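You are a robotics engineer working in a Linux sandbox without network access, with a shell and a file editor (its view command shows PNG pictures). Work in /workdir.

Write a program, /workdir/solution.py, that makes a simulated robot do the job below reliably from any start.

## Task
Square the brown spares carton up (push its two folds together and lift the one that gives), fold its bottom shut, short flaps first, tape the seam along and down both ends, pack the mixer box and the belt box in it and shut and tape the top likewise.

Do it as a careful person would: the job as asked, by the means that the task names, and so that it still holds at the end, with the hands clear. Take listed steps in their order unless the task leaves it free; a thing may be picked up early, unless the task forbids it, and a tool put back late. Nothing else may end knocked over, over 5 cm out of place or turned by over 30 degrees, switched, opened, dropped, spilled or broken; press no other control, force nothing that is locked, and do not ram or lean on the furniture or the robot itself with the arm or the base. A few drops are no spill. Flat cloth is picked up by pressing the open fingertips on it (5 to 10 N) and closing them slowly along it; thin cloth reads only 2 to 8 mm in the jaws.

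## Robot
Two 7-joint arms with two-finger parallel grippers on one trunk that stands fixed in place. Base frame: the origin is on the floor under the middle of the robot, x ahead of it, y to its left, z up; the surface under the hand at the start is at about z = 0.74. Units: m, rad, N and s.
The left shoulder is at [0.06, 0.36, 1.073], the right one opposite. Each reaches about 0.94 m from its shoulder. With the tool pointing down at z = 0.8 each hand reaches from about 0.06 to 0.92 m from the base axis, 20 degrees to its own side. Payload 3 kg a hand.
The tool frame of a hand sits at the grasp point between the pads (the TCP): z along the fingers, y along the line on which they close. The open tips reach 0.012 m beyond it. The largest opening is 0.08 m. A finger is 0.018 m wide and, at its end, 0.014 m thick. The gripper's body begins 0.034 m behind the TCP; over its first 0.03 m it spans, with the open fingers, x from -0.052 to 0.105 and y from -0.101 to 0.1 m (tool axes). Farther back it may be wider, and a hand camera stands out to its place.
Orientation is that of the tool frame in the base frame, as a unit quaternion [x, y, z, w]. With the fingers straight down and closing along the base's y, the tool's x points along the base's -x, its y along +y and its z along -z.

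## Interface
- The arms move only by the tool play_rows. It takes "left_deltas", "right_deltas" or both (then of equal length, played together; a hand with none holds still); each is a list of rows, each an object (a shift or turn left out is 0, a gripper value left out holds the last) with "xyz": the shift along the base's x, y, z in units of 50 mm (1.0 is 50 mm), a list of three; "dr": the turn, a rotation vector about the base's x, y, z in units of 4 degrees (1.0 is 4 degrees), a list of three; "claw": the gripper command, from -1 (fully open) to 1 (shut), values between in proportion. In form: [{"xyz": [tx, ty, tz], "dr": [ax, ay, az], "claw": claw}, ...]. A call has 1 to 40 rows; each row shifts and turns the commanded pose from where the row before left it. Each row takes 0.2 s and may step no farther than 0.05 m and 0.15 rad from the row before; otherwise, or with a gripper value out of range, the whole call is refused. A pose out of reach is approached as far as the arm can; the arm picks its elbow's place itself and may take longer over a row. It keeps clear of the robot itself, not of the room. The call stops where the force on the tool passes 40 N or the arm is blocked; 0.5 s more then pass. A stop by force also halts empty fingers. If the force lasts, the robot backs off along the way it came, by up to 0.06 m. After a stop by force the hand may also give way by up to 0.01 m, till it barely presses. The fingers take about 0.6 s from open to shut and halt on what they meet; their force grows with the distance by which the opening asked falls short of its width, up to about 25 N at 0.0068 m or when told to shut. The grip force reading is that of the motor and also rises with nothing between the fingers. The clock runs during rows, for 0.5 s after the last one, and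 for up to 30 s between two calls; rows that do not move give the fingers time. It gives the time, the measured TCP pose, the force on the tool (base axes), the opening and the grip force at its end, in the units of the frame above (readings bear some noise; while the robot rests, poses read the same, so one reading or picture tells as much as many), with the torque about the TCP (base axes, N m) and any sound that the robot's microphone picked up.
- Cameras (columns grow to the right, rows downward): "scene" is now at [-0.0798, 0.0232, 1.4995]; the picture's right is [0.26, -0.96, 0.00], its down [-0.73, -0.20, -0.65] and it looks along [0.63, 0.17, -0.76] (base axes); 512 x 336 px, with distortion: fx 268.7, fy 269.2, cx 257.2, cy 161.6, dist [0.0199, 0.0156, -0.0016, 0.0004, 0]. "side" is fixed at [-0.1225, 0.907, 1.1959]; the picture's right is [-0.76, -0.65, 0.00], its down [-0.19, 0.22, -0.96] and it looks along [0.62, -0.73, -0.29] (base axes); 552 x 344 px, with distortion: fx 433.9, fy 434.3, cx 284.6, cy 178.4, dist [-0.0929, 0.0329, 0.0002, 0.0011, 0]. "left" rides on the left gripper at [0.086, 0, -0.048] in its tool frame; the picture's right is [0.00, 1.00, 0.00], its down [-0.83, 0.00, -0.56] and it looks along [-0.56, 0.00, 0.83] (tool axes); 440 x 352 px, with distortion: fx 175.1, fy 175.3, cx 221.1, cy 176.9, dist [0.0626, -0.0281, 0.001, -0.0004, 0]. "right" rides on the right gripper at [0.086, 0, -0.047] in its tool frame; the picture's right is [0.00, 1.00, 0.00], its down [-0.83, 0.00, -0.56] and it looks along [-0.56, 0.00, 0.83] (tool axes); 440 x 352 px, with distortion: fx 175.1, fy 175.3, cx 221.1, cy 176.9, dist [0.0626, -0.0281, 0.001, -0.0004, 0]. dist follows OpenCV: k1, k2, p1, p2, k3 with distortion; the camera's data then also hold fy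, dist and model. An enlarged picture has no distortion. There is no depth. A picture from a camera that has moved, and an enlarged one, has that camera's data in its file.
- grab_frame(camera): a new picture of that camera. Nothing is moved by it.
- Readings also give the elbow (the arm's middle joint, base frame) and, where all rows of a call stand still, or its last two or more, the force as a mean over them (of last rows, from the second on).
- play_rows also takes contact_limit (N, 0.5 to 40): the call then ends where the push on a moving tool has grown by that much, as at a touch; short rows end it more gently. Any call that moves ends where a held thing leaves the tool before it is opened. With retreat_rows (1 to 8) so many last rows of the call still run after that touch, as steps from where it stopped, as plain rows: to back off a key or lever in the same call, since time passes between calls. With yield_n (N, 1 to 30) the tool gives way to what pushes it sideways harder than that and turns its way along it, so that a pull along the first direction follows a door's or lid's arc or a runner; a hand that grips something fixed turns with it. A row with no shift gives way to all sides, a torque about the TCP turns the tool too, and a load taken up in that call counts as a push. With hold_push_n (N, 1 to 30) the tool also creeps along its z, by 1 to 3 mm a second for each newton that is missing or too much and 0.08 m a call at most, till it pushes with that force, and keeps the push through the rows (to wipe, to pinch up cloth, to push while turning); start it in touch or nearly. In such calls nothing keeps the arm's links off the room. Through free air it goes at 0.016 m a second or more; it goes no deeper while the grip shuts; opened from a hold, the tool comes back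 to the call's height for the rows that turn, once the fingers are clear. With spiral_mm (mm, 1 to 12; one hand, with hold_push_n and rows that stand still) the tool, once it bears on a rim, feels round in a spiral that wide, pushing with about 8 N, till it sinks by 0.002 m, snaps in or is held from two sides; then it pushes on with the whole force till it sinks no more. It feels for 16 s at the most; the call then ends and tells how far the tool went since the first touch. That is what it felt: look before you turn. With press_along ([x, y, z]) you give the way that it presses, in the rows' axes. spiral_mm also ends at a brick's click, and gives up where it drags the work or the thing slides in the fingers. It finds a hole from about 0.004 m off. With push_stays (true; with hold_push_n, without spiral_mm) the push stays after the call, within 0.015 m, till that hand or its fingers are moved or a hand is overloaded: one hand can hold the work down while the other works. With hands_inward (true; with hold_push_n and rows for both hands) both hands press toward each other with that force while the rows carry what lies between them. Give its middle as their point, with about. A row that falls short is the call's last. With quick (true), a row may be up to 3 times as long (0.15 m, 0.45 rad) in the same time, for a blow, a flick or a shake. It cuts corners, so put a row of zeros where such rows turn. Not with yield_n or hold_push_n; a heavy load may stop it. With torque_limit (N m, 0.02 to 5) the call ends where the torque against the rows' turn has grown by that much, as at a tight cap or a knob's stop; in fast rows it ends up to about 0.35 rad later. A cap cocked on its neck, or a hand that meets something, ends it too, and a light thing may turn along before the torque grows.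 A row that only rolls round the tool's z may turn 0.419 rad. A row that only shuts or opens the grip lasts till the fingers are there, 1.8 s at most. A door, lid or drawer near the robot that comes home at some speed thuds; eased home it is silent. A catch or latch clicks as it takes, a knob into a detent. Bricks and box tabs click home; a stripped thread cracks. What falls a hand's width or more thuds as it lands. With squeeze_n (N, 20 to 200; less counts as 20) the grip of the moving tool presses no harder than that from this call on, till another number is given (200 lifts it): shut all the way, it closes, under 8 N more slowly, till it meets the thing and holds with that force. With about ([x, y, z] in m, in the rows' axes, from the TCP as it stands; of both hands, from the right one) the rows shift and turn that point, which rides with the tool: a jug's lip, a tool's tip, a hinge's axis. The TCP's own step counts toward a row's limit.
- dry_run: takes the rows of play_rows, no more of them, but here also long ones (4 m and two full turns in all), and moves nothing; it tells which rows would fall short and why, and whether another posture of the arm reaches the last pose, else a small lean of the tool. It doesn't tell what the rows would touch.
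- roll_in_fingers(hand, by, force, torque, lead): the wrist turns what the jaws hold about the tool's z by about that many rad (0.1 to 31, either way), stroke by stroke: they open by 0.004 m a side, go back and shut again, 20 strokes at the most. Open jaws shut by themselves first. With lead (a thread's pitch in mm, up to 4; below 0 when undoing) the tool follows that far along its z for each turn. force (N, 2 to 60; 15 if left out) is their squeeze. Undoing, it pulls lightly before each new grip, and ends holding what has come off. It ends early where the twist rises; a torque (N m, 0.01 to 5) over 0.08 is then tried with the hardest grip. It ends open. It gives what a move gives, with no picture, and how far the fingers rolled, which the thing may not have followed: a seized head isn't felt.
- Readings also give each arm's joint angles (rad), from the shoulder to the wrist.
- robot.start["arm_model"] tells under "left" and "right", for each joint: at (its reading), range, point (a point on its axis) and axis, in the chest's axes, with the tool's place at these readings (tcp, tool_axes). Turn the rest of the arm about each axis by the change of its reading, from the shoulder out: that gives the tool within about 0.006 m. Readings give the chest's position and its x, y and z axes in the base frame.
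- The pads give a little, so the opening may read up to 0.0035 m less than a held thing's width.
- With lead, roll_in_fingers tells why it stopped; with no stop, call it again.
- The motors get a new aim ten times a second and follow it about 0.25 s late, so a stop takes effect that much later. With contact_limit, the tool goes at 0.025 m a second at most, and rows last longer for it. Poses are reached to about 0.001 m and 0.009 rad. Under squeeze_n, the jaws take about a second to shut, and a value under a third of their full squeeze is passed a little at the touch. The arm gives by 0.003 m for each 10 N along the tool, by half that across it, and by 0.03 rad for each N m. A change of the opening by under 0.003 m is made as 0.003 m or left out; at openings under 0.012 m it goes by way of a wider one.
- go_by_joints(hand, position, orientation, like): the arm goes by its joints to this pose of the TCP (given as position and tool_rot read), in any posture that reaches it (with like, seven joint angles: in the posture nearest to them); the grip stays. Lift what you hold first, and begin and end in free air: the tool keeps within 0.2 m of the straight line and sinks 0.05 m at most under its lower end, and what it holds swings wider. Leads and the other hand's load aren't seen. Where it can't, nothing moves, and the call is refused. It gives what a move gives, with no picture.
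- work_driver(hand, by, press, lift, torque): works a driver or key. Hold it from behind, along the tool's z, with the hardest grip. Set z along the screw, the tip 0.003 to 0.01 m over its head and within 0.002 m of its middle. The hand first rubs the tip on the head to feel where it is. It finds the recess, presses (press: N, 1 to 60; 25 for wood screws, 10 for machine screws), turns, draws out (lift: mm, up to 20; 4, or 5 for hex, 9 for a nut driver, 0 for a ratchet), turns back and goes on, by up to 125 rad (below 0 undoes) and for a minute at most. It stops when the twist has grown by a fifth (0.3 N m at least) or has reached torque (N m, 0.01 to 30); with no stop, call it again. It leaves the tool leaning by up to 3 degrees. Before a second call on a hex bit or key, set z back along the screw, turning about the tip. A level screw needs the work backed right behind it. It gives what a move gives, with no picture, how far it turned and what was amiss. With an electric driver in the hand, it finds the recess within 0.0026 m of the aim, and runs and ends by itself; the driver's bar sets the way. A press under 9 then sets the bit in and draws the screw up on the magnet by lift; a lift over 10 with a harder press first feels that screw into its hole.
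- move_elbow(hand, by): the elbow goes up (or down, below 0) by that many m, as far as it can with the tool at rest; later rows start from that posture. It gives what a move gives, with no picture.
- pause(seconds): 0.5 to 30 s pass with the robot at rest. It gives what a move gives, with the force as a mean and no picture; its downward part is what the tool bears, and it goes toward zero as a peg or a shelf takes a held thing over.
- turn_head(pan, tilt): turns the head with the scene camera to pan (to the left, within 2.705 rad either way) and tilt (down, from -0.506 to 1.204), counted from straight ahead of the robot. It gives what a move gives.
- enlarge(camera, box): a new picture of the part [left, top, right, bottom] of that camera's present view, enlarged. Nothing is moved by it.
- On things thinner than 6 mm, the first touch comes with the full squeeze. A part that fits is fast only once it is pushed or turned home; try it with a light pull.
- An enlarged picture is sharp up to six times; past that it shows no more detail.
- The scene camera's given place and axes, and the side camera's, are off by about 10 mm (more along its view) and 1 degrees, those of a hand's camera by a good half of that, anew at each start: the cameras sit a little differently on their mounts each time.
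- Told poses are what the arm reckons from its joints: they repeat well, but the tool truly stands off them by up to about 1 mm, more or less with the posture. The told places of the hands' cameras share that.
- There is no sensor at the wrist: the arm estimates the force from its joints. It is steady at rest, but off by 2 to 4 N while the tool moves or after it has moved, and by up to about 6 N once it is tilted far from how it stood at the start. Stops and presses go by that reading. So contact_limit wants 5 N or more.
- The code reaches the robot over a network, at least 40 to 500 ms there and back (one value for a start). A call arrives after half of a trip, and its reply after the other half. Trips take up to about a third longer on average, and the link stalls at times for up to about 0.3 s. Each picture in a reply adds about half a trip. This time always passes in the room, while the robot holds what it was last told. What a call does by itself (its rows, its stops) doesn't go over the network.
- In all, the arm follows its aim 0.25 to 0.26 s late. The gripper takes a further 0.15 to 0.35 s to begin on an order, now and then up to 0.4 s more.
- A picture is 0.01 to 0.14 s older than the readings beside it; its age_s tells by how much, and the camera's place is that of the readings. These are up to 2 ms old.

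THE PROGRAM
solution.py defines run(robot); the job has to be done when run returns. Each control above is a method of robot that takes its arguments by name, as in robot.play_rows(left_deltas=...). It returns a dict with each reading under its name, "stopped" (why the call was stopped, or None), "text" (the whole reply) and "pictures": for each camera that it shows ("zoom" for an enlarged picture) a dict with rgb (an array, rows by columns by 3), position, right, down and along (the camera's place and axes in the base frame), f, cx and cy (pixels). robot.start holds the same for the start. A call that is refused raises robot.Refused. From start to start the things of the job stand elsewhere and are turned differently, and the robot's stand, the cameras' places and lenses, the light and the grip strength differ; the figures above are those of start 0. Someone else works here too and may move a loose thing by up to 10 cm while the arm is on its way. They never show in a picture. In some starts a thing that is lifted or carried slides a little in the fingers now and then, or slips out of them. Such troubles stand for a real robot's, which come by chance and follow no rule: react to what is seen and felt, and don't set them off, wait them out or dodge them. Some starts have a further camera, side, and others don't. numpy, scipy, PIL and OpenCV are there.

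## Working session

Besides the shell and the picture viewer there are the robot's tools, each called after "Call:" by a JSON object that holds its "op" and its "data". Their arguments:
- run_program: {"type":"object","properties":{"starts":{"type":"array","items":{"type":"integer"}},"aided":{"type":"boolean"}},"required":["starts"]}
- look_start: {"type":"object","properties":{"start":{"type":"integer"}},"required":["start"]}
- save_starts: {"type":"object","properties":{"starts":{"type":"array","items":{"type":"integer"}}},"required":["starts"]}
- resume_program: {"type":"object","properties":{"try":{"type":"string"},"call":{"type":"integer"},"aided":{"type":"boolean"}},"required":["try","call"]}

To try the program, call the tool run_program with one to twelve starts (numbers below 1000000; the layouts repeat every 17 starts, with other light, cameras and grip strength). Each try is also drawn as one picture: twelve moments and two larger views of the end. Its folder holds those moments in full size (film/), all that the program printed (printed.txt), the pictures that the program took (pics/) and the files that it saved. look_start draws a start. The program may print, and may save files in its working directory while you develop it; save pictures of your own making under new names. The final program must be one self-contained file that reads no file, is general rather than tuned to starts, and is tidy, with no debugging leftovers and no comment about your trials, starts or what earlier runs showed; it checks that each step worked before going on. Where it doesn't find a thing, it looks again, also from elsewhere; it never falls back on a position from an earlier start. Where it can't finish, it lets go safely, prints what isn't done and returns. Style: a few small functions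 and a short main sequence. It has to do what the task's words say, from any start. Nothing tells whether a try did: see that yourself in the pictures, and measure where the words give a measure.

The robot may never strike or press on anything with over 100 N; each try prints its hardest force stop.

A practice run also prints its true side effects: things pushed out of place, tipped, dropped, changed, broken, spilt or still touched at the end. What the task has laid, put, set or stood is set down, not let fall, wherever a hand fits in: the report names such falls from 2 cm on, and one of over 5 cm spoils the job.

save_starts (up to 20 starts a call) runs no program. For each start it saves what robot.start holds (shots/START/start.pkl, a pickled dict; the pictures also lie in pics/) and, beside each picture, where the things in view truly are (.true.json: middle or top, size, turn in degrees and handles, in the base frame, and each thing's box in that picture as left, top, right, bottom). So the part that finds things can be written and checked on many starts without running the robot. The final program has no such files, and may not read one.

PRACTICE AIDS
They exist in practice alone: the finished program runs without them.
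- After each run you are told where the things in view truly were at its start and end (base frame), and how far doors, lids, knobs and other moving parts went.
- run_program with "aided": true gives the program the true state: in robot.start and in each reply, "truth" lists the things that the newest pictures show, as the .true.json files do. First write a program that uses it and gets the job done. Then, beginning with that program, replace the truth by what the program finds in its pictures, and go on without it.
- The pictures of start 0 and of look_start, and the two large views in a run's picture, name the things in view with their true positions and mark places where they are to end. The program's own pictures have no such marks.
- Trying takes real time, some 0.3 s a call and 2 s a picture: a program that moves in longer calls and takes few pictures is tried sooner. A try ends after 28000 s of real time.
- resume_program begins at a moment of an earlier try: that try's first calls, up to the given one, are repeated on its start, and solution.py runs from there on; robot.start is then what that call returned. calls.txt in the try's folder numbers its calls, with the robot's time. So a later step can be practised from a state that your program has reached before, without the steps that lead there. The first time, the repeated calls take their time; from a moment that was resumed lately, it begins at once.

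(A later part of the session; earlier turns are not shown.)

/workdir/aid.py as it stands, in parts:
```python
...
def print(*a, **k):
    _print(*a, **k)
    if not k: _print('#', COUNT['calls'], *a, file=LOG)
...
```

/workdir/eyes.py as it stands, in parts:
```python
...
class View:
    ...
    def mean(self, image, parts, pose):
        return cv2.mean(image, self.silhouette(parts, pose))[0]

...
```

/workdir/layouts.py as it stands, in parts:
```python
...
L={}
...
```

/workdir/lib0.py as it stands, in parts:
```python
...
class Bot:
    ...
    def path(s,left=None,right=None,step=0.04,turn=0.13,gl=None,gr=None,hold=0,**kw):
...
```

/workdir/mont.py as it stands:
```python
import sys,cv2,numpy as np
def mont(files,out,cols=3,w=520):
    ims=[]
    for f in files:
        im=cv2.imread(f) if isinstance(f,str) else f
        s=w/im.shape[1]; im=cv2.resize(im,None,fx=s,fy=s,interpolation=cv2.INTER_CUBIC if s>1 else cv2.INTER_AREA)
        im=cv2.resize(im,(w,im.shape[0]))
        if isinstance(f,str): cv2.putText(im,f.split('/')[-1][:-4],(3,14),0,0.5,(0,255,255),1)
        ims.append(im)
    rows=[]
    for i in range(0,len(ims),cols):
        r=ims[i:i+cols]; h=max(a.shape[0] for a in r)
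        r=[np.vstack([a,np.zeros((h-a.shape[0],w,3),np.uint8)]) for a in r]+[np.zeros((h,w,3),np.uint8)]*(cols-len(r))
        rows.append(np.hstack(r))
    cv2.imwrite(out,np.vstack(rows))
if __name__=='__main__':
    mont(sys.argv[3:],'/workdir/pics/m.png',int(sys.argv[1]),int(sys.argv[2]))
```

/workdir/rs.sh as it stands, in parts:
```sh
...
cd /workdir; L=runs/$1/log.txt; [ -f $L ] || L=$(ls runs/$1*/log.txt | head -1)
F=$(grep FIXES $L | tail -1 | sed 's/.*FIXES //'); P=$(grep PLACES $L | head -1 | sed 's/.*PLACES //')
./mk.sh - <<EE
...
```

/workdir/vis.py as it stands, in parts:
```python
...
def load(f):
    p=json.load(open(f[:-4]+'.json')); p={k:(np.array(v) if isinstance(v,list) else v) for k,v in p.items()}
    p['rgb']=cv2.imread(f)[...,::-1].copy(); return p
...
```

View /workdir/pics/m.png

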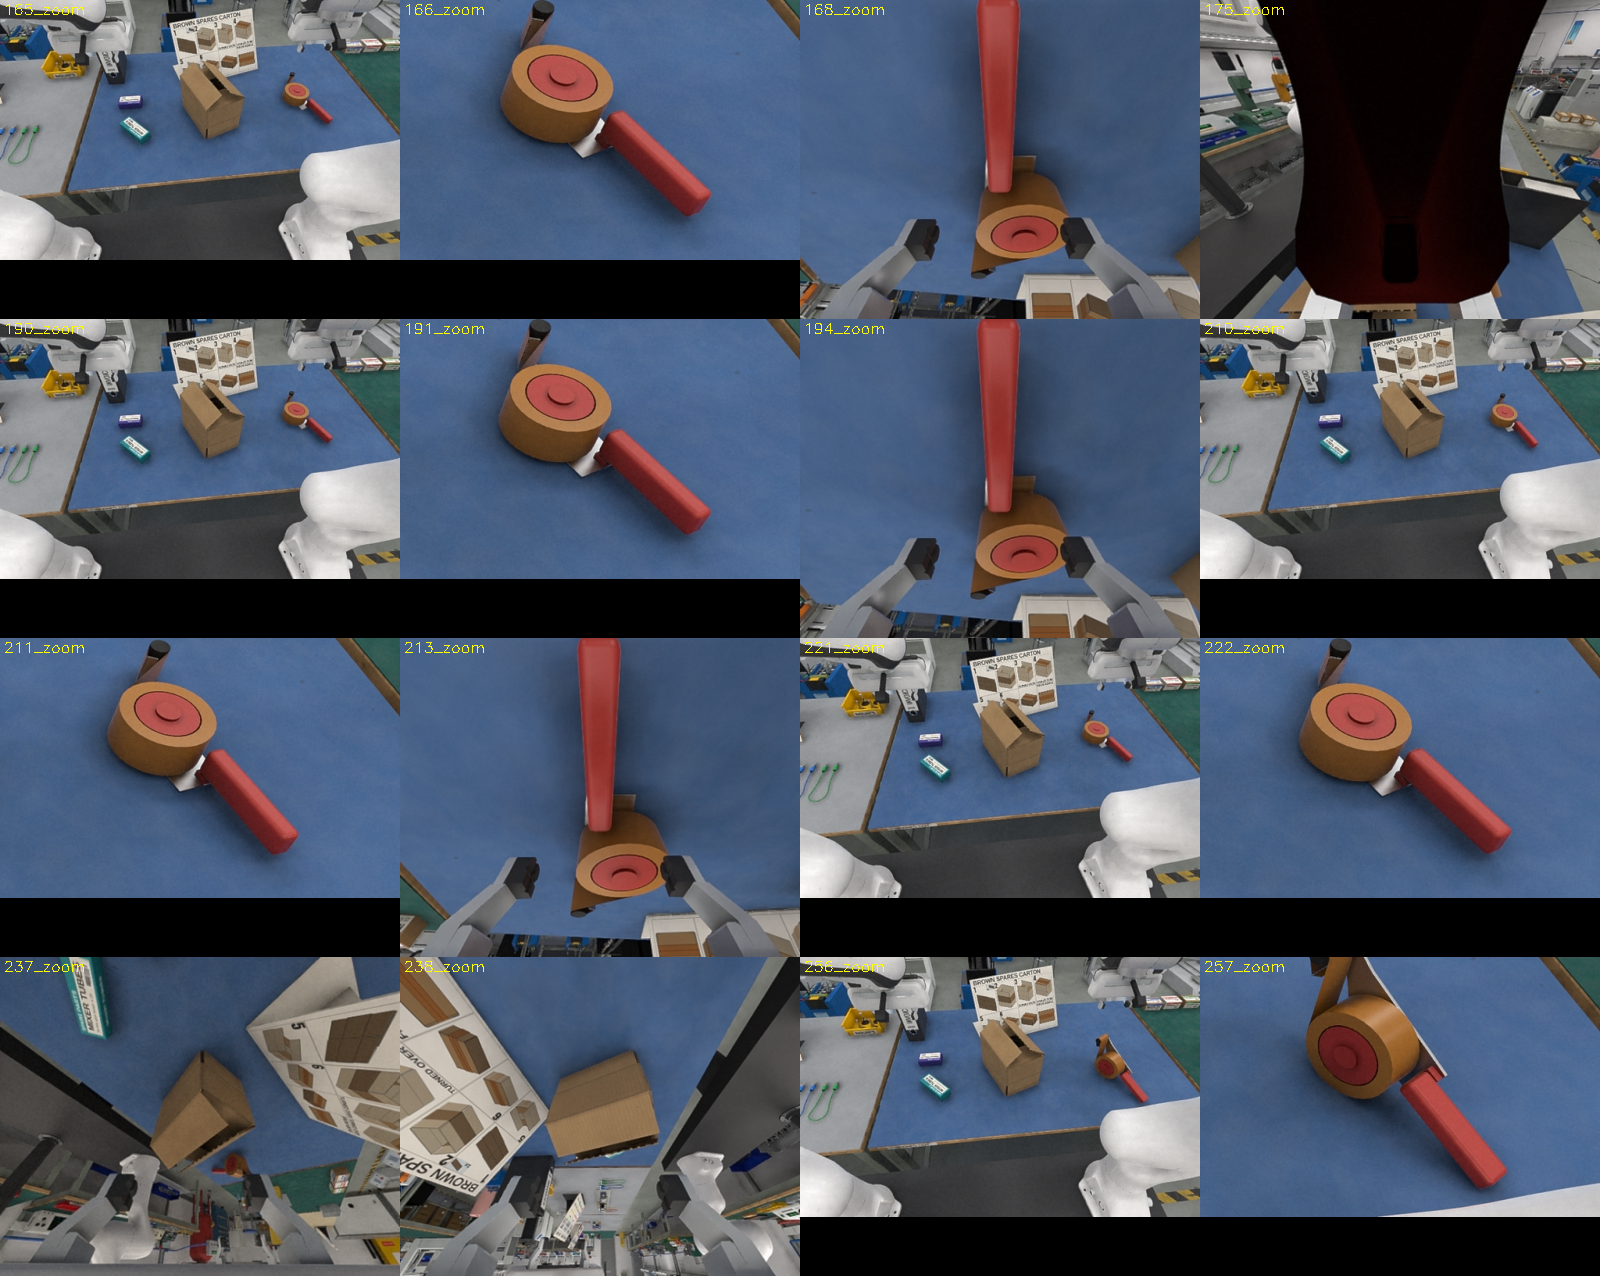

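View /workdir/runs/085_start96/film.png

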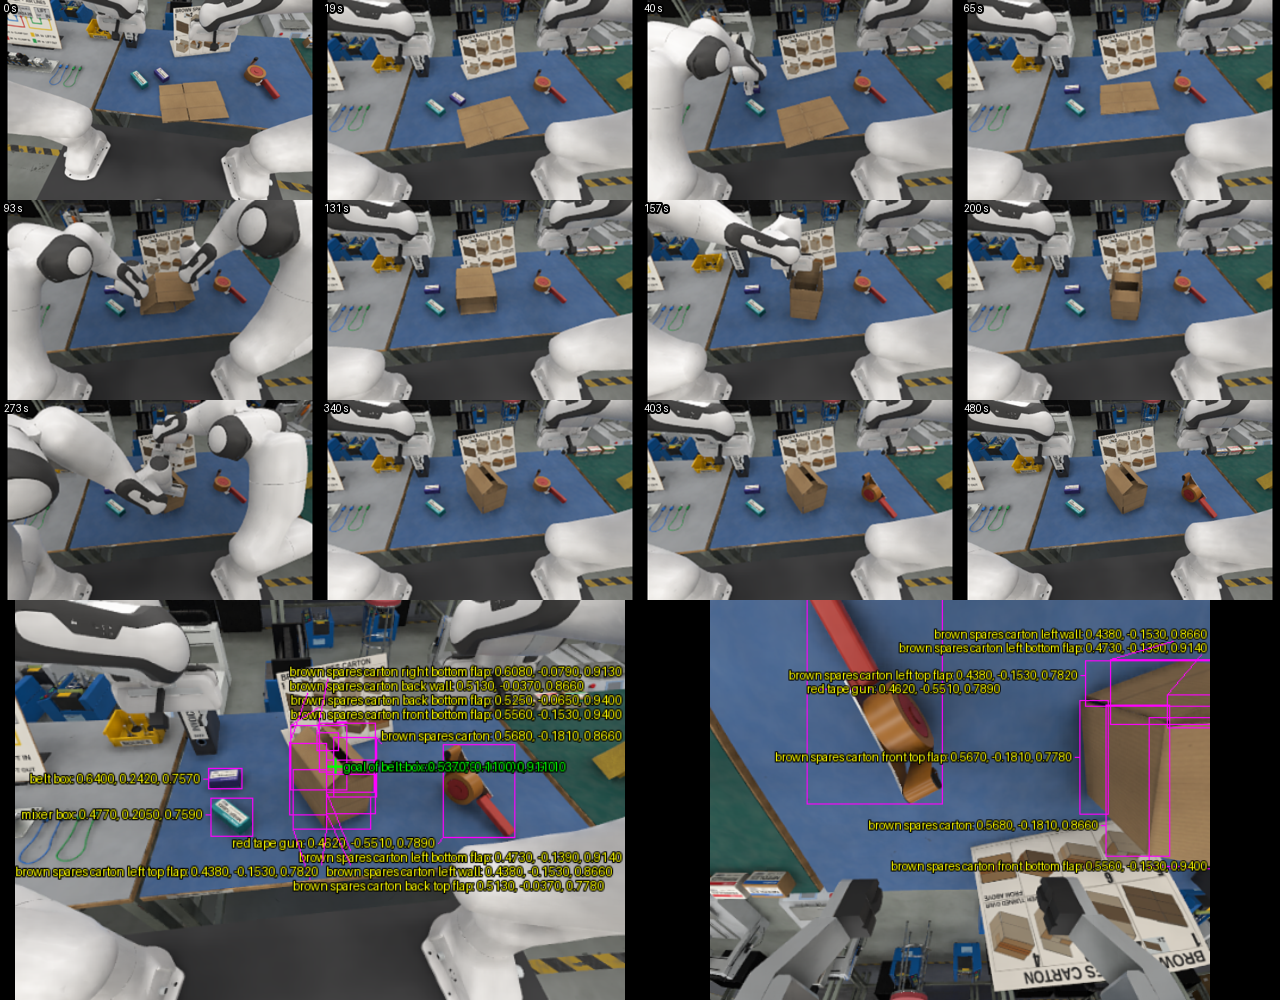

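```bash
cd /workdir && python3 - <<'E'
import glob,json,os,cv2,numpy as np
for run in ['085_start101']:
    out=[]
    for f in sorted(glob.glob(f'runs/{run}/pics/*_zoom.json')):
        j=json.load(open(f))
        if not out: print(j)
        im=cv2.imread(f[:-5]+'.png')
        b,g,r=[im[...,i].astype(float) for i in range(3)]
        red=((r>1.8*g)&(r>1.8*b)).mean()
        if red>0.12 or im.mean()<50: out.append(f[:-5]+'.png')
    print(len(out), [os.path.basename(o)[:3] for o in out])
    from mont import mont
    mont(out[:32],'pics/m.png',8,200)
E
```

```text
{'position': [-0.0763, -0.0089, 1.5005], 'right': [-0.101, -0.9949, 0.0], 'down': [-0.7479, 0.0759, -0.6595], 'along': [0.6561, -0.0666, -0.7517], 'f': 282.2, 'cx': 257.3, 'cy': 152.5, 'age_s': 0.03}
{'position': [-0.0763, -0.0089, 1.5005], 'right': [-0.101, -0.9949, 0.0], 'down': [-0.7479, 0.0759, -0.6595], 'along': [0.6561, -0.0666, -0.7517], 'f': 831.7, 'cx': 149.9, 'cy': 50.5, 'age_s': 0.054}
{'position': [0.4702, 0.0285, 1.0694], 'right': [1.0, 0.0003, 0.001], 'down': [-0.0002, -0.8251, 0.5651], 'along': [0.001, -0.5651, -0.8251], 'f': 163.8, 'cx': 221.1, 'cy': 177.8, 'age_s': 0.042}
{'position': [0.4696, -0.4031, 1.0693], 'right': [-1.0, -0.0012, 0.0005], 'down': [-0.0007, 0.8287, 0.5597], 'along': [-0.0011, 0.5597, -0.8287], 'f': 163.8, 'cx': 221.1, 'cy': 177.8, 'age_s': 0.035}
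{'position': [0.3158, -0.0223, 1.0192], 'right': [0.1759, 0.9844, -0.0007], 'down': [0.8132, -0.1449, 0.5636], 'along': [0.5547, -0.0997, -0.8261], 'f': 163.8, 'cx': 221.1, 'cy': 177.8, 'age_s': 0.049}
{'position': [0.315, -0.3529, 1.0193], 'right': [-0.1775, 0.9841, 0.0007], 'down': [0.8125, 0.1461, 0.5643], 'along': [0.5552, 0.1007, -0.8256], 'f': 163.8, 'cx': 221.1, 'cy': 177.8, 'age_s': 0.033}
{'position': [-0.0764, -0.0089, 1.5005], 'right': [-0.101, -0.9949, 0.0], 'down': [-0.7478, 0.0759, -0.6595], 'along': [0.6562, -0.0666, -0.7517], 'f': 831.7, 'cx': 149.9, 'cy': 50.5, 'age_s': 0.041}
{'position': [-0.0763, -0.0089, 1.5005], 'right': [-0.101, -0.9949, 0.0], 'down': [-0.7479, 0.0759, -0.6595], 'along': [0.6561, -0.0666, -0.7517], 'f': 285.8, 'cx': 257.8, 'cy': 150.1, 'age_s': 0.038}
{'position': [-0.0763, -0.0089, 1.5005], 'right': [-0.101, -0.9949, 0.0], 'down': [-0.7479, 0.0759, -0.6595], 'along': [0.6561, -0.0666, -0.7517], 'f': 1080.5, 'cx': -292.7, 'cy': 65.6, 'age_s': 0.055}
{'position': [-0.0763, -0.0089, 1.5005], 'right': [-0.101, -0.9949, 0.0], 'down': [-0.7479, 0.0759, -0.6595], 'along': [0.6561, -0.0666, -0.7517], 'f': 285.8, 'cx': 257.8, 'cy': 150.1, 'age_s': 0.048}
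{'position': [-0.0763, -0.0089, 1.5005], 'right': [-0.101, -0.9949, 0.0], 'down': [-0.7479, 0.0759, -0.6595], 'along': [0.6561, -0.0666, -0.7517], 'f': 1278.0, 'cx': 585.6, 'cy': -128.8, 'age_s': 0.049}
{'position': [-0.0763, -0.0089, 1.5005], 'right': [-0.101, -0.9949, 0.0], 'down': [-0.7479, 0.0759, -0.6595], 'along': [0.6561, -0.0666, -0.7517], 'f': 285.8, 'cx': 257.8, 'cy': 150.1, 'age_s': 0.032}
{'position': [-0.0763, -0.0089, 1.5005], 'right': [-0.101, -0.9949, 0.0], 'down': [-0.7479, 0.0759, -0.6595], 'along': [0.6561, -0.0666, -0.7517], 'f': 1677.6, 'cx': 538.0, 'cy': 139.0, 'age_s': 0.042}
{'position': [-0.0763, -0.0089, 1.5005], 'right': [-0.101, -0.9949, 0.0], 'down': [-0.7479, 0.0759, -0.6595], 'along': [0.6561, -0.0666, -0.7517], 'f': 285.8, 'cx': 257.8, 'cy': 150.1, 'age_s': 0.026}
{'position': [-0.0763, -0.0089, 1.5005], 'right': [-0.101, -0.9949, 0.0], 'down': [-0.7479, 0.0759, -0.6595], 'along': [0.6561, -0.0666, -0.7517], 'f': 285.8, 'cx': 257.8, 'cy': 150.1, 'age_s': 0.026}
{'position': [-0.0763, -0.0089, 1.5005], 'right': [-0.101, -0.9949, 0.0], 'down': [-0.7479, 0.0759, -0.6595], 'along': [0.6561, -0.0666, -0.7517], 'f': 1278.0, 'cx': 585.6, 'cy': -128.8, 'age_s': 0.049}
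{'position': [-0.0763, -0.0089, 1.5005], 'right': [-0.101, -0.9949, 0.0], 'down': [-0.7479, 0.0759, -0.6595], 'along': [0.6561, -0.0666, -0.7517], 'f': 285.8, 'cx': 257.8, 'cy': 150.1, 'age_s': 0.023}
{'position': [0.2651, 0.141, 0.9084], 'right': [-0.3046, 0.9525, -0.0013], 'down': [0.8993, 0.288, 0.3291], 'along': [0.3139, 0.099, -0.9443], 'f': 163.8, 'cx': 221.1, 'cy': 177.8, 'age_s': 0.054}
{'position': [-0.0764, -0.009, 1.5005], 'right': [-0.101, -0.9949, 0.0], 'down': [-0.7478, 0.0759, -0.6595], 'along': [0.6562, -0.0666, -0.7517], 'f': 285.8, 'cx': 257.8, 'cy': 150.1, 'age_s': 0.027}
{'position': [-0.0763, -0.0089, 1.5005], 'right': [-0.101, -0.9949, 0.0], 'down': [-0.7479, 0.0759, -0.6595], 'along': [0.6561, -0.0666, -0.7517], 'f': 1677.6, 'cx': 538.0, 'cy': 139.0, 'age_s': 0.034}
{'position': [-0.0763, -0.0089, 1.5005], 'right': [-0.101, -0.9949, 0.0], 'down': [-0.7479, 0.0759, -0.6595], 'along': [0.6561, -0.0666, -0.7517], 'f': 285.8, 'cx': 257.8, 'cy': 150.1, 'age_s': 0.031}
{'position': [0.6283, 0.1206, 0.8867], 'right': [0.3968, -0.9179, -0.0011], 'down': [-0.7577, -0.3283, 0.5642], 'along': [-0.5182, -0.223, -0.8257], 'f': 163.8, 'cx': 221.1, 'cy': 177.8, 'age_s': 0.029}
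{'position': [-0.076, -0.0091, 1.5005], 'right': [-0.101, -0.9949, -0.0001], 'down': [-0.748, 0.076, -0.6593], 'along': [0.656, -0.0665, -0.7518], 'f': 831.7, 'cx': 149.9, 'cy': 50.5, 'age_s': 0.044}
{'position': [-0.0764, -0.0088, 1.5005], 'right': [-0.101, -0.9949, 0.0], 'down': [-0.7479, 0.0759, -0.6595], 'along': [0.6561, -0.0666, -0.7517], 'f': 285.8, 'cx': 257.8, 'cy': 150.1, 'age_s': 0.055}
{'position': [-0.0763, -0.0089, 1.5005], 'right': [-0.101, -0.9949, 0.0], 'down': [-0.7479, 0.0759, -0.6595], 'along': [0.6561, -0.0666, -0.7517], 'f': 1030.2, 'cx': 186.9, 'cy': 149.5, 'age_s': 0.035}
{'position': [0.5482, 0.0834, 1.0697], 'right': [1.0, -0.0015, -0.0026], 'down': [0.0003, -0.827, 0.5623], 'along': [-0.003, -0.5623, -0.827], 'f': 163.8, 'cx': 221.1, 'cy': 177.8, 'age_s': 0.056}
{'position': [0.5485, -0.3488, 1.0692], 'right': [-1.0, 0.0011, 0.0066], 'down': [0.0046, 0.8295, 0.5585], 'along': [-0.0049, 0.5585, -0.8295], 'f': 163.8, 'cx': 221.1, 'cy': 177.8, 'age_s': 0.05}
{'position': [0.3937, 0.0321, 1.02], 'right': [0.171, 0.9853, -0.0028], 'down': [0.8145, -0.1397, 0.5631], 'along': [0.5545, -0.0985, -0.8264], 'f': 163.8, 'cx': 221.1, 'cy': 177.8, 'age_s': 0.034}
{'position': [0.3929, -0.2983, 1.0194], 'right': [-0.1759, 0.9844, 0.0051], 'down': [0.8147, 0.1427, 0.562], 'along': [0.5525, 0.103, -0.8271], 'f': 163.8, 'cx': 221.1, 'cy': 177.8, 'age_s': 0.038}
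{'position': [-0.0763, -0.0088, 1.5005], 'right': [-0.101, -0.9949, 0.0], 'down': [-0.7479, 0.0759, -0.6595], 'along': [0.6561, -0.0666, -0.7517], 'f': 1030.2, 'cx': 186.9, 'cy': 149.5, 'age_s': 0.029}
{'position': [-0.076, -0.009, 1.5005], 'right': [-0.101, -0.9949, 0.0], 'down': [-0.748, 0.0759, -0.6593], 'along': [0.656, -0.0665, -0.7519], 'f': 1030.2, 'cx': 186.9, 'cy': 149.5, 'age_s': 0.054}
{'position': [-0.0764, -0.0089, 1.5005], 'right': [-0.101, -0.9949, 0.0], 'down': [-0.7479, 0.0759, -0.6595], 'along': [0.6561, -0.0666, -0.7517], 'f': 286.4, 'cx': 257.3, 'cy': 149.8, 'age_s': 0.028}
{'position': [-0.0763, -0.0089, 1.5005], 'right': [-0.101, -0.9949, 0.0], 'down': [-0.7479, 0.0759, -0.6595], 'along': [0.6561, -0.0666, -0.7517], 'f': 795.1, 'cx': 272.6, 'cy': 196.9, 'age_s': 0.051}
{'position': [0.6859, 0.1924, 1.1311], 'right': [0.865, -0.5019, 0.0001], 'down': [-0.3478, -0.5994, 0.7209], 'along': [-0.3617, -0.6237, -0.693], 'f': 163.8, 'cx': 221.1, 'cy': 177.8, 'age_s': 0.029}
{'position': [0.5561, -0.3169, 1.1304], 'right': [-1.0, -0.0013, -0.0013], 'down': [-0.0018, 0.6929, 0.721], 'along': [0.0, 0.721, -0.6929], 'f': 163.8, 'cx': 221.1, 'cy': 177.8, 'age_s': 0.033}
{'position': [-0.0763, -0.009, 1.5005], 'right': [-0.101, -0.9949, 0.0], 'down': [-0.7479, 0.076, -0.6595], 'along': [0.6561, -0.0666, -0.7517], 'f': 788.7, 'cx': 268.1, 'cy': 189.6, 'age_s': 0.053}
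{'position': [-0.0764, -0.0089, 1.5005], 'right': [-0.101, -0.9949, 0.0], 'down': [-0.7478, 0.0759, -0.6595], 'along': [0.6561, -0.0666, -0.7517], 'f': 286.4, 'cx': 257.3, 'cy': 149.8, 'age_s': 0.045}
{'position': [-0.0763, -0.0089, 1.5005], 'right': [-0.101, -0.9949, 0.0], 'down': [-0.7479, 0.0759, -0.6595], 'along': [0.6561, -0.0666, -0.7517], 'f': 697.8, 'cx': 239.8, 'cy': 203.5, 'age_s': 0.029}
{'position': [0.641, 0.1312, 1.131], 'right': [0.8661, -0.4999, 0.0031], 'down': [-0.348, -0.5986, 0.7216], 'along': [-0.3589, -0.626, -0.6923], 'f': 163.8, 'cx': 221.1, 'cy': 177.8, 'age_s': 0.03}
{'position': [0.5116, -0.3788, 1.1309], 'right': [-1.0, 0.0018, 0.0028], 'down': [0.0033, 0.6922, 0.7217], 'along': [-0.0006, 0.7217, -0.6922], 'f': 163.8, 'cx': 221.1, 'cy': 177.8, 'age_s': 0.054}
{'position': [-0.0764, -0.0089, 1.5005], 'right': [-0.101, -0.9949, 0.0], 'down': [-0.7479, 0.0759, -0.6595], 'along': [0.6561, -0.0666, -0.7517], 'f': 697.8, 'cx': 225.7, 'cy': 195.7, 'age_s': 0.024}
{'position': [-0.0763, -0.0089, 1.5005], 'right': [-0.101, -0.9949, 0.0], 'down': [-0.7479, 0.0759, -0.6595], 'along': [0.6561, -0.0666, -0.7517], 'f': 286.4, 'cx': 257.3, 'cy': 149.8, 'age_s': 0.024}
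{'position': [-0.0763, -0.0089, 1.5005], 'right': [-0.101, -0.9949, 0.0], 'down': [-0.7479, 0.0759, -0.6595], 'along': [0.6561, -0.0666, -0.7517], 'f': 693.0, 'cx': 225.9, 'cy': 206.9, 'age_s': 0.047}
{'position': [0.6582, 0.1277, 1.1304], 'right': [0.8669, -0.4985, -0.0012], 'down': [-0.3436, -0.5993, 0.723], 'along': [-0.3611, -0.6265, -0.6908], 'f': 163.8, 'cx': 221.1, 'cy': 177.8, 'age_s': 0.026}
{'position': [0.5285, -0.3816, 1.1307], 'right': [-1.0, 0.0027, 0.0037], 'down': [0.0045, 0.6941, 0.7199], 'along': [-0.0006, 0.7199, -0.6941], 'f': 163.8, 'cx': 221.1, 'cy': 177.8, 'age_s': 0.053}
{'position': [-0.0762, -0.009, 1.5005], 'right': [-0.101, -0.9949, -0.0001], 'down': [-0.7479, 0.076, -0.6595], 'along': [0.6561, -0.0666, -0.7517], 'f': 703.3, 'cx': 225.4, 'cy': 194.7, 'age_s': 0.035}
{'position': [-0.0762, -0.0088, 1.5005], 'right': [-0.101, -0.9949, 0.0001], 'down': [-0.7479, 0.0759, -0.6595], 'along': [0.6561, -0.0667, -0.7517], 'f': 286.4, 'cx': 257.3, 'cy': 149.8, 'age_s': 0.054}
{'position': [-0.0764, -0.0089, 1.5005], 'right': [-0.101, -0.9949, 0.0], 'down': [-0.7479, 0.0759, -0.6595], 'along': [0.6561, -0.0666, -0.7517], 'f': 697.8, 'cx': 225.7, 'cy': 206.1, 'age_s': 0.048}
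{'position': [0.6443, 0.1295, 1.1313], 'right': [0.8658, -0.5003, 0.0024], 'down': [-0.3486, -0.5996, 0.7203], 'along': [-0.359, -0.6246, -0.6937], 'f': 163.8, 'cx': 221.1, 'cy': 177.8, 'age_s': 0.026}
{'position': [0.516, -0.3804, 1.1309], 'right': [-1.0, -0.0006, 0.0003], 'down': [-0.0002, 0.6925, 0.7214], 'along': [-0.0007, 0.7214, -0.6925], 'f': 163.8, 'cx': 221.1, 'cy': 177.8, 'age_s': 0.053}
{'position': [-0.0761, -0.0089, 1.5005], 'right': [-0.1009, -0.9949, 0.0], 'down': [-0.748, 0.0759, -0.6594], 'along': [0.656, -0.0666, -0.7518], 'f': 743.3, 'cx': 226.4, 'cy': 186.9, 'age_s': 0.036}
{'position': [-0.0763, -0.0089, 1.5005], 'right': [-0.101, -0.9949, 0.0], 'down': [-0.7479, 0.0759, -0.6595], 'along': [0.6561, -0.0666, -0.7517], 'f': 286.4, 'cx': 257.3, 'cy': 149.8, 'age_s': 0.052}
{'position': [-0.0764, -0.0089, 1.5005], 'right': [-0.101, -0.9949, 0.0], 'down': [-0.7479, 0.0759, -0.6595], 'along': [0.6561, -0.0666, -0.7517], 'f': 768.6, 'cx': 225.4, 'cy': 215.7, 'age_s': 0.029}
{'position': [0.6957, 0.1311, 1.1308], 'right': [0.8654, -0.5011, -0.0011], 'down': [-0.346, -0.5992, 0.7219], 'along': [-0.3624, -0.6244, -0.692], 'f': 163.8, 'cx': 221.1, 'cy': 177.8, 'age_s': 0.027}
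{'position': [0.5685, -0.379, 1.1306], 'right': [-1.0, 0.0001, 0.0024], 'down': [0.0019, 0.6939, 0.7201], 'along': [-0.0016, 0.7201, -0.6939], 'f': 163.8, 'cx': 221.1, 'cy': 177.8, 'age_s': 0.044}
{'position': [-0.0763, -0.0089, 1.5005], 'right': [-0.101, -0.9949, 0.0], 'down': [-0.7479, 0.0759, -0.6595], 'along': [0.6561, -0.0666, -0.7517], 'f': 286.4, 'cx': 257.3, 'cy': 149.8, 'age_s': 0.038}
{'position': [-0.0763, -0.0089, 1.5005], 'right': [-0.101, -0.9949, 0.0], 'down': [-0.7479, 0.0759, -0.6595], 'along': [0.6561, -0.0666, -0.7517], 'f': 1081.6, 'cx': -289.5, 'cy': 69.3, 'age_s': 0.029}
{'position': [0.2954, -0.5651, 0.8874], 'right': [-0.3671, 0.9302, -0.0009], 'down': [0.7673, 0.3035, 0.5649], 'along': [0.5258, 0.2066, -0.8251], 'f': 163.8, 'cx': 221.1, 'cy': 177.8, 'age_s': 0.053}
{'position': [0.3004, -0.5658, 0.8142], 'right': [-0.38, 0.925, 0.0001], 'down': [0.7637, 0.3138, 0.5643], 'along': [0.5219, 0.2145, -0.8257], 'f': 163.8, 'cx': 221.1, 'cy': 177.8, 'age_s': 0.055}
24 ['183', '186', '209', '213', '235', '239', '261', '264', '287', '290', '312', '316', '510', '513', '548', '551', '573', '576', '598', '601', '621', '625', '664', '667']
```

View /workdir/pics/m.png

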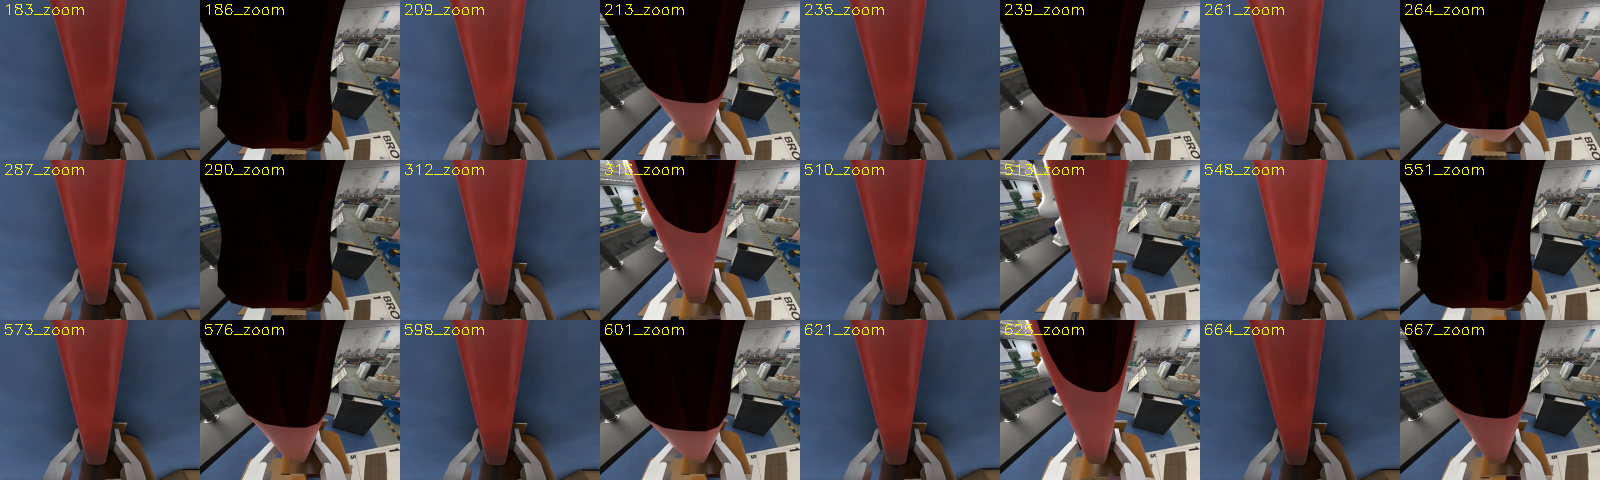

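```bash
cd /workdir && cat reach.py | head -70; cat post.py; cat fliptest.txt; cat layouts.py
```

```text
"""offline reach check: fake arms follow the paths from the park posture"""
import numpy as np, sys
from kin import Arm
exec(open('core.py').read()+open('eyes.py').read()+open('skills.py').read())
np.seterr(all='ignore')
ARM={h:Arm(h) for h in HANDS}
for a in ARM.values(): a.lim[3,0]=0.5
def chain(h,q):
    p,R,P,A=ARM[h].fk(q); z=R[:,2]; K=[P[0],P[3],P[4],p-0.222*z,p-0.11*z]
    return np.vstack([np.linspace(a,b,6) for a,b in zip(K,K[1:])])
class Fake(Worker):
    sounds='rip snap'
    def __setattr__(s,k,v):
        if k!='sounds': object.__setattr__(s,k,v)
    def __init__(s):
        s.worst={h:(9,0,0) for h in HANDS}; s.d=(9,0); s.n=0; s.places={}; s.taken_at={}; s.low=9; s.things={}; s.Q=[]; s.park()
    def park(s):
        s.aim=dict(PARK); s.q={h:ARM[h].ik(np.array(POSTURE[h]),PARK[h][:3,3],PARK[h][:3,:3]) for h in HANDS}
    def move(s,**k):
        P={h:k[h] for h in HANDS if h in k}; s.n+=1
        for i in range(max(map(len,P.values()))):
            for h in P:
                T=P[h][min(i,len(P[h])-1)]; a=ARM[h]; s.aim[h]=T
                if s.worst[h][0]<-0.5: continue
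                s.q[h]=q=a.follow(s.q[h],[(T[:3,3],T[:3,:3])],null=0.05)[0]
                m=np.minimum(q-a.lim[:,0],a.lim[:,1]-q); v=m.min() if np.linalg.norm(a.fk(q)[0]-T[:3,3])<0.002 else -9
                if v<s.worst[h][0]: s.worst[h]=(max(v,-9),m.argmin()+1,s.n)
            C=[chain(h,s.q[h]) for h in HANDS]; s.low=min(s.low,*(c[:,2].min()-TABLE for c in C))
            s.d=min(s.d,(np.linalg.norm(C[0][:,None]-C[1][None],axis=2).min(),s.n))
        s.Q.append(dict(s.q))
    def pose(s,h): return s.aim[h]
    def grip(s,*a): pass
    def call(s,*a,**k): pass
    def jaws(s,*a): pass
    def confirm(s,thing,pose,*a): return pose
    def find(s,thing,*more): return seen(thing,s.things[thing])
    def set_down(s,hand,goal,gap=0): s.move(**{hand:[goal]})
    def __str__(f): return ' '.join('%5.2f j%d m%-2d'%f.worst[h] if f.worst[h][0]<9 else '      -     ' for h in HANDS)+' d%.2f m%d low%.2f'%(*f.d,f.low)
def seen(thing,pose): return Seen(thing,pose,np.zeros(5),0,0,0)
handle_in_hand=lambda w: np.eye(4)
"""offline: margins of every step for several park postures"""
import reach as RR
from reach import *
from multiprocessing import Pool
exec(open('main.py').read(),RR.__dict__)
RR.handle_line=lambda w: np.zeros(2)
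class F(Fake):
    def __init__(s,post):
        s.post=post; s.el={h:9 for h in HANDS}; s.now={'right_finger_gap':0.022}; Fake.__init__(s)
    def park(s):
        s.aim=dict(PARK); s.q={h:ARM[h].ik(np.array(s.post[h]),PARK[h][:3,3],PARK[h][:3,:3]) for h in HANDS}
    def let_go(s): pass
    def release(s,*a): pass
    def attempt(s,f,*a,**k): f(*a,**k)
    def find_carton(s,*t): return s.next
    def move(s,**k):
        P={h:k[h] for h in HANDS if h in k}; s.n+=1
        for i in range(max(map(len,P.values()))):
            for h in P:
                T=P[h][min(i,len(P[h])-1)]; a=ARM[h]; s.aim[h]=T
                if s.worst[h][0]<-0.5: continue
                s.q[h]=q=a.follow(s.q[h],[(T[:3,3],T[:3,:3])],null=0.01)[0]
                m=np.minimum(q-a.lim[:,0],a.lim[:,1]-q); p,_,J,_=a.fk(q); v=m.min() if np.linalg.norm(p-T[:3,3])<0.002 else -9
                if v<s.worst[h][0]: s.worst[h]=(max(v,-9),m.argmin()+1,s.n)
                s.el[h]=min(s.el[h],np.hypot(J[3][0]+0.08,J[3][1]))
            C=[chain(h,s.q[h]) for h in HANDS]; s.d=min(s.d,(np.linalg.norm(C[0][:,None]-C[1][None],axis=2).min(),s.n))
        s.Q.append(dict(s.q))
def noop(*a,**k): pass
RR.Roller.check=noop; RR.Roller.feel_top=lambda s,x: s.go(s.top(x))
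def roll(s,wall,start,end,depths):
    s.go(wall(start,-0.007),wall(start,depths[0]),wall(end,depths[0]+.1*abs(end-start))); return depths[0]
RR.Roller.roll=roll; RR.Roller.cut=lambda s: s.go(s.near(0.004-TAIL,.008,52),s.near(0.004-TAIL,.006,38))
def job(arg):
    name,post,(x,y,fy)=arg; w=F(post); w.places['carton']=O=spot(x,y,-10); fx=min(.55,x+.065); T=spot(min(0.555,x+0.05),y,np.interp(x,[.46,.505],[26,22]))
    w.things={GUN:spot(.55,y-.36,15),MIXER:spot(.36,fy+.37,90),BELT:spot(.72,fy+.37,90)}
    st=lambda rim,a,b,P: seen(standing(rim,a,b),P)
    if name=='square': RR.square_up(w,seen(RR.FLAT,spot(fx,fy,-90)))
    if name=='swing1': RR.swing_up(w,seen(RR.TUBE,spot(fx,fy+.075,-90)),-10,0)
    if name=='shortB': RR.fold_short_flaps(w,st(.176,0,0,O),.176)
    if name=='longB': RR.fold_long_flaps(w,st(.176,88,0,O),.176)
    if name=='shuntB': RR.shunt(w,st(.176,88,50,O),.176,T)
    w.things={RR.GUN:spot(.55,y-.36,15),RR.MIXER:spot(.36,fy+.37,90),RR.BELT:spot(.72,fy+.37,90)}
    if name=='tapeB': RR.tape_seam(w,st(.176,88,50,T),.176)
    if name=='lay': RR.lay_on_end(w,st(.176,90,90,T))
    if name=='swing2': RR.swing_up(w,seen(RR.ON_END,T@turn(Z,-90)),-100,20)
    if name=='spread': RR.spread_long_flaps(w,st(.102,0,0,O))
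    if name=='mixer': RR.pack(w,st(.102,0,-58,O),RR.MIXER,.006)
    if name=='belt': RR.pack(w,st(.102,0,-58,O),RR.BELT,.044)
    if name=='shortT': RR.fold_short_flaps(w,st(.102,0,-58,O),.102)
    if name=='longT': RR.fold_long_flaps(w,st(.102,88,-58,O),.102)
    if name=='shuntT': RR.shunt(w,st(.102,88,50,O),.102,T)
    if name=='tapeT': RR.tape_seam(w,st(.102,88,50,T),.102)
    return w.worst,w.el,w.d
NAMES='square swing1 shortB longB shuntB tapeB lay swing2 spread mixer belt shortT longT shuntT tapeT'.split()
PLACES=[(.46,-.11,-.13),(.5,-.11,-.13),(.555,-.11,-.13),(.555,-.0585,.02)]
def posture(l,r): return {'left':[l,-0.3,0.25-l,2.33,0.1,1.1,0.2],'right':[r,-0.32,-0.18-r,2.36,0,1.1,-0.17]}
if __name__=='__main__':
    P=eval(sys.argv[1]); names=sys.argv[2:] or NAMES
    with Pool() as pool:
        for name in names:
            line=''
            for l,r in P:
                R=pool.map(job,[(name,posture(l,r),p) for p in PLACES])
                line+=' | '+' '.join('%5.2fj%d e%.2f'%(*min(w[h] for w,_,_ in R)[:2],min(e[h] for _,e,_ in R)) if R[0][0][h][0]<9 else '      -      ' for h in HANDS)+' d%.2f'%min(d for _,_,d in R)[0]
            print('%-7s'%name+line,flush=True)

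def flip(w):
    home = settle_gun(w)
    pick(w, "right", GUN, home, GUN_HOLD, HANDLE)
    right = tips(0.53, -0.36, TABLE + 0.21, 120, -70)
    left = right @ shift(0.098) @ turn(Y, -90)
    w.move(right=[raised(w.aim["right"], 0.27), tips(0.55, -0.38, TABLE + 0.27, 120), right], step=0.02, swing=0.08)
    w.move(left=[left @ shift(z=-0.07), left], gap=0.08, step=0.025, settle=2)
    w.grip("left", HANDLE); w.release("right")
    w.move(right=[right @ shift(z=-0.09)])
    w.move(left=[left @ turn(Z, angle) for angle in (90, 180)], swing=0.1)
    w.move(right=[right @ shift(0.025, 0, z) for z in (-0.07, 0)], step=0.02, settle=2)
    w.grip("right", HANDLE)
    w.taken_at["right"] = home @ turn(Z, 20) @ tips(GRIP_AT - 0.025, 0, 0.008, 180, 4)
    w.release("left")
    w.move(left=[shift(0, y) @ left @ shift(z=-0.07) @ turn(Z, angle) for y, angle in ((0, 180), (0.15, 90))] + [PARK["left"]])
    w.let_go()
    return home
def run(robot):
    sizes(robot); w = Worker(robot)
    w.fixes.update({c: np.array(v) for c, v in FIX.items()})
    w.places['carton'] = spot(*PLACE)
    try:
        w.park()
        home = flip(w)
        log('--- flipped')
        w.call('play_rows', right_deltas=[{'claw': -1}], squeeze_n=25)
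        w.places['gun'] = home
        persist(w, settle_gun)
        log('--- settled')
    except Trouble as t: print('GAVE UP', t)
import json,glob,numpy as np
L={}
for i in range(17):
    T={}
    for f in glob.glob('/workdir/shots/%d/pics/*.true.json'%i):
        for t in json.load(open(f))['things']: T[t['name']]=t
    L[i]=T
if __name__=='__main__':
    for i,T in L.items():
        s='%2d'%i
        for k in ('brown spares carton','mixer box','belt box','red tape gun','leaflet'):
            t=T.get(k); s+=' | %s'%('%.2f %5.2f %4d'%(*t['centre'][:2],t['yaw']) if t else '      -        ')
        print(s,[(k,T[k]['centre'][:2]) for k in T if 'carton' not in k and k not in ('mixer box','belt box','red tape gun','leaflet')])
```

```bash
cd /workdir && grep -h "handle slope" runs/0[78]*/log.txt | awk '{print $NF}' | sort -n | uniq -c | tr '\n' ';'; echo; ls runs | grep -E "^0(79|80)"; ls runs/080*/pics | grep png | tr '\n' ' '
```

```text
      1 20;      6 21;      1 22;     10 23;      9 24;     16 26;      9 28;      3 29;      1 30;      3 31;      2 32;      4 33;      7 34;      1 35;      4 38;      6 39;      2 40;     12 42;      3 43;      5 44;
079_start69
080_start69
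154_scene.png 155_zoom.png 156_zoom.png 158_zoom.png 184_zoom.png 185_zoom.png 186_zoom.png 187_zoom.png 190_zoom.png 215_zoom.png 216_zoom.png 
```

```bash
cd /workdir && python3 - <<'E'
from layouts import L
for i,T in L.items():
    g=T['red tape gun']; print(i, g['handles'][0], g['yaw'], T['leaflet']['centre'][:2] if 'leaflet' in T else None, end=' | ' if i%2==0 else '\n')
print(g)
E
python3 mont.py 3 530 runs/080_start69/pics/18[567]_zoom.png runs/080_start69/pics/190_zoom.png runs/085_start96/pics/259_zoom.png runs/085_start96/pics/257_zoom.png
```

```text
0 [0.45, -0.306, 0.769] 8.0 None | 1 [0.53, -0.47, 0.769] 10.0 None
2 [0.587, -0.43, 0.769] 24.0 None | 3 [0.492, -0.621, 0.769] 22.0 [0.972, -0.223]
4 [0.527, -0.511, 0.769] -9.0 [0.942, -0.167] | 5 [0.511, -0.467, 0.769] 0.0 None
6 [0.53, -0.57, 0.769] 10.0 None | Traceback (most recent call last):
  File "<stdin>", line 3, in <module>
KeyError: 'red tape gun'
```

View /workdir/pics/m.png

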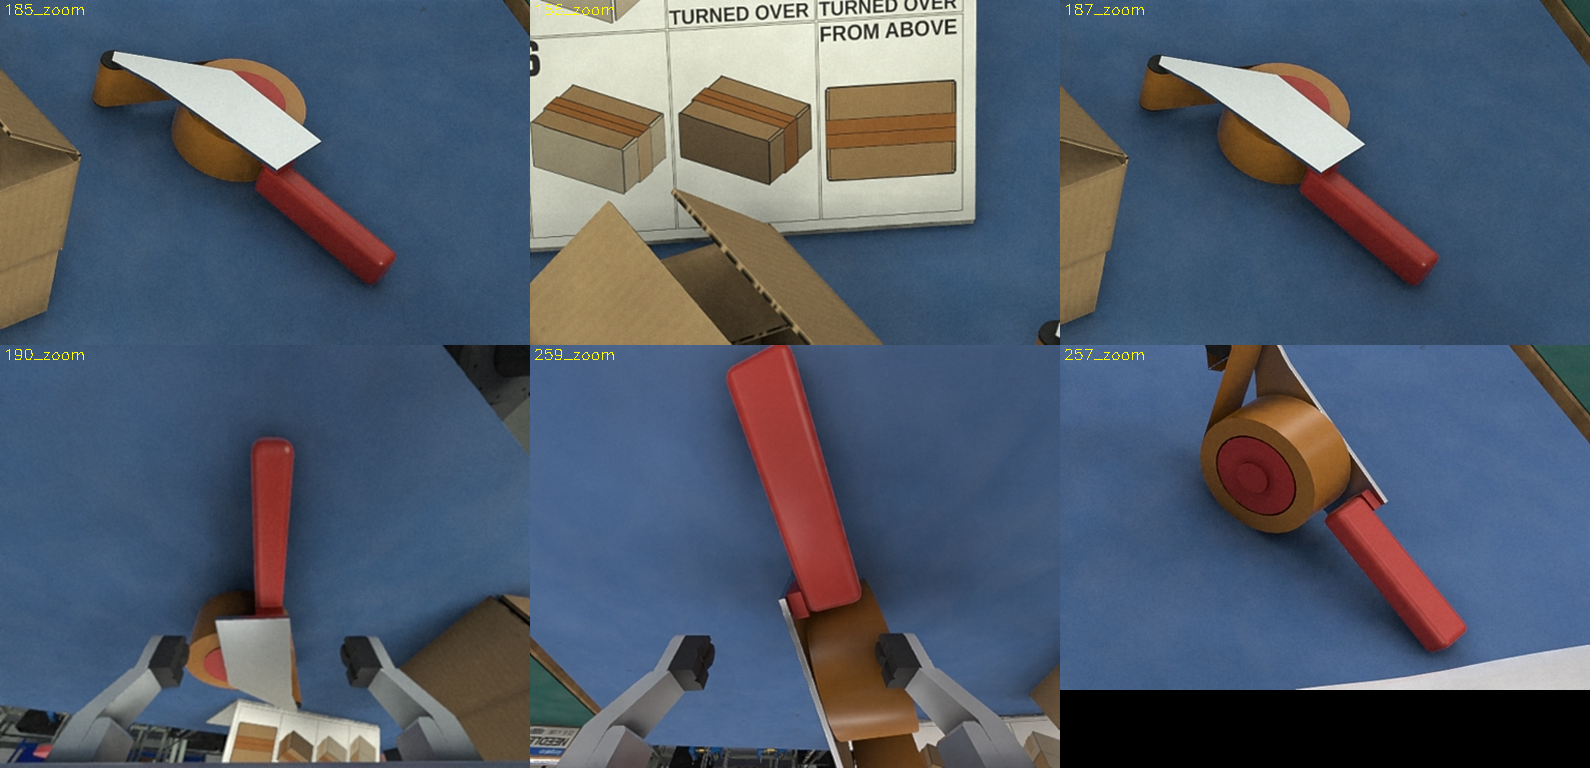

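```bash
cd /workdir && for f in runs/0{71,73,84}_*/log.txt; do s=${f#*start}; s=${s%/*}; echo "$((s%17)) $(grep -m1 'fit tape gun.*OK' $f | awk '{print $6,$7,$8,$9}') $(grep -m1 PLACES $f | sed 's/.*PLACES//')"; done | sort -n | awk '!s[$1]++'
```

```text
0 [ 0.453 -0.307] 8.5  {'carton': [0.555, -0.0581, -10.0]}
1 [ 0.53 -0.471] 10.2  {'carton': [0.555, -0.11, -10.0]}
2 [ 0.588 -0.432] 24.0  {'carton': [0.555, -0.11, -10.0]}
3 [ 0.491 -0.621] 21.8  {'carton': [0.555, -0.11, -10.0]}
4 [ 0.528 -0.515] -8.8  {'carton': [0.555, -0.11, -10.0]}
5 [ 0.512 -0.47 ]  {'carton': [0.555, -0.11, -10.0]}
6 [ 0.53 -0.571] 10.4  {'carton': [0.555, -0.11, -10.0]}
7 [ 0.413 -0.633] 19.3  {'carton': [0.555, -0.11, -10.0]}
8 [ 0.556 -0.399] -13.7  {'carton': [0.555, -0.11, -10.0]}
9 [ 0.451 -0.516] 33.6  {'carton': [0.495, -0.11, -10.0]}
10 [ 0.565 -0.587] 34.1  {'carton': [0.555, -0.11, -10.0]}
11 [ 0.487 -0.588] 19.2  {'carton': [0.49, -0.11, -10.0]}
12 [ 0.492 -0.559] 6.3  {'carton': [0.5, -0.11, -10.0]}
13 [ 0.603 -0.581] 9.3  {'carton': [0.555, -0.11, -10.0]}
14  
15 [ 0.501 -0.581] 25.9  {'carton': [0.555, -0.11, -10.0]}
16 [ 0.325 -0.553] 21.3  {'carton': [0.505, -0.11, -10.0]}
```

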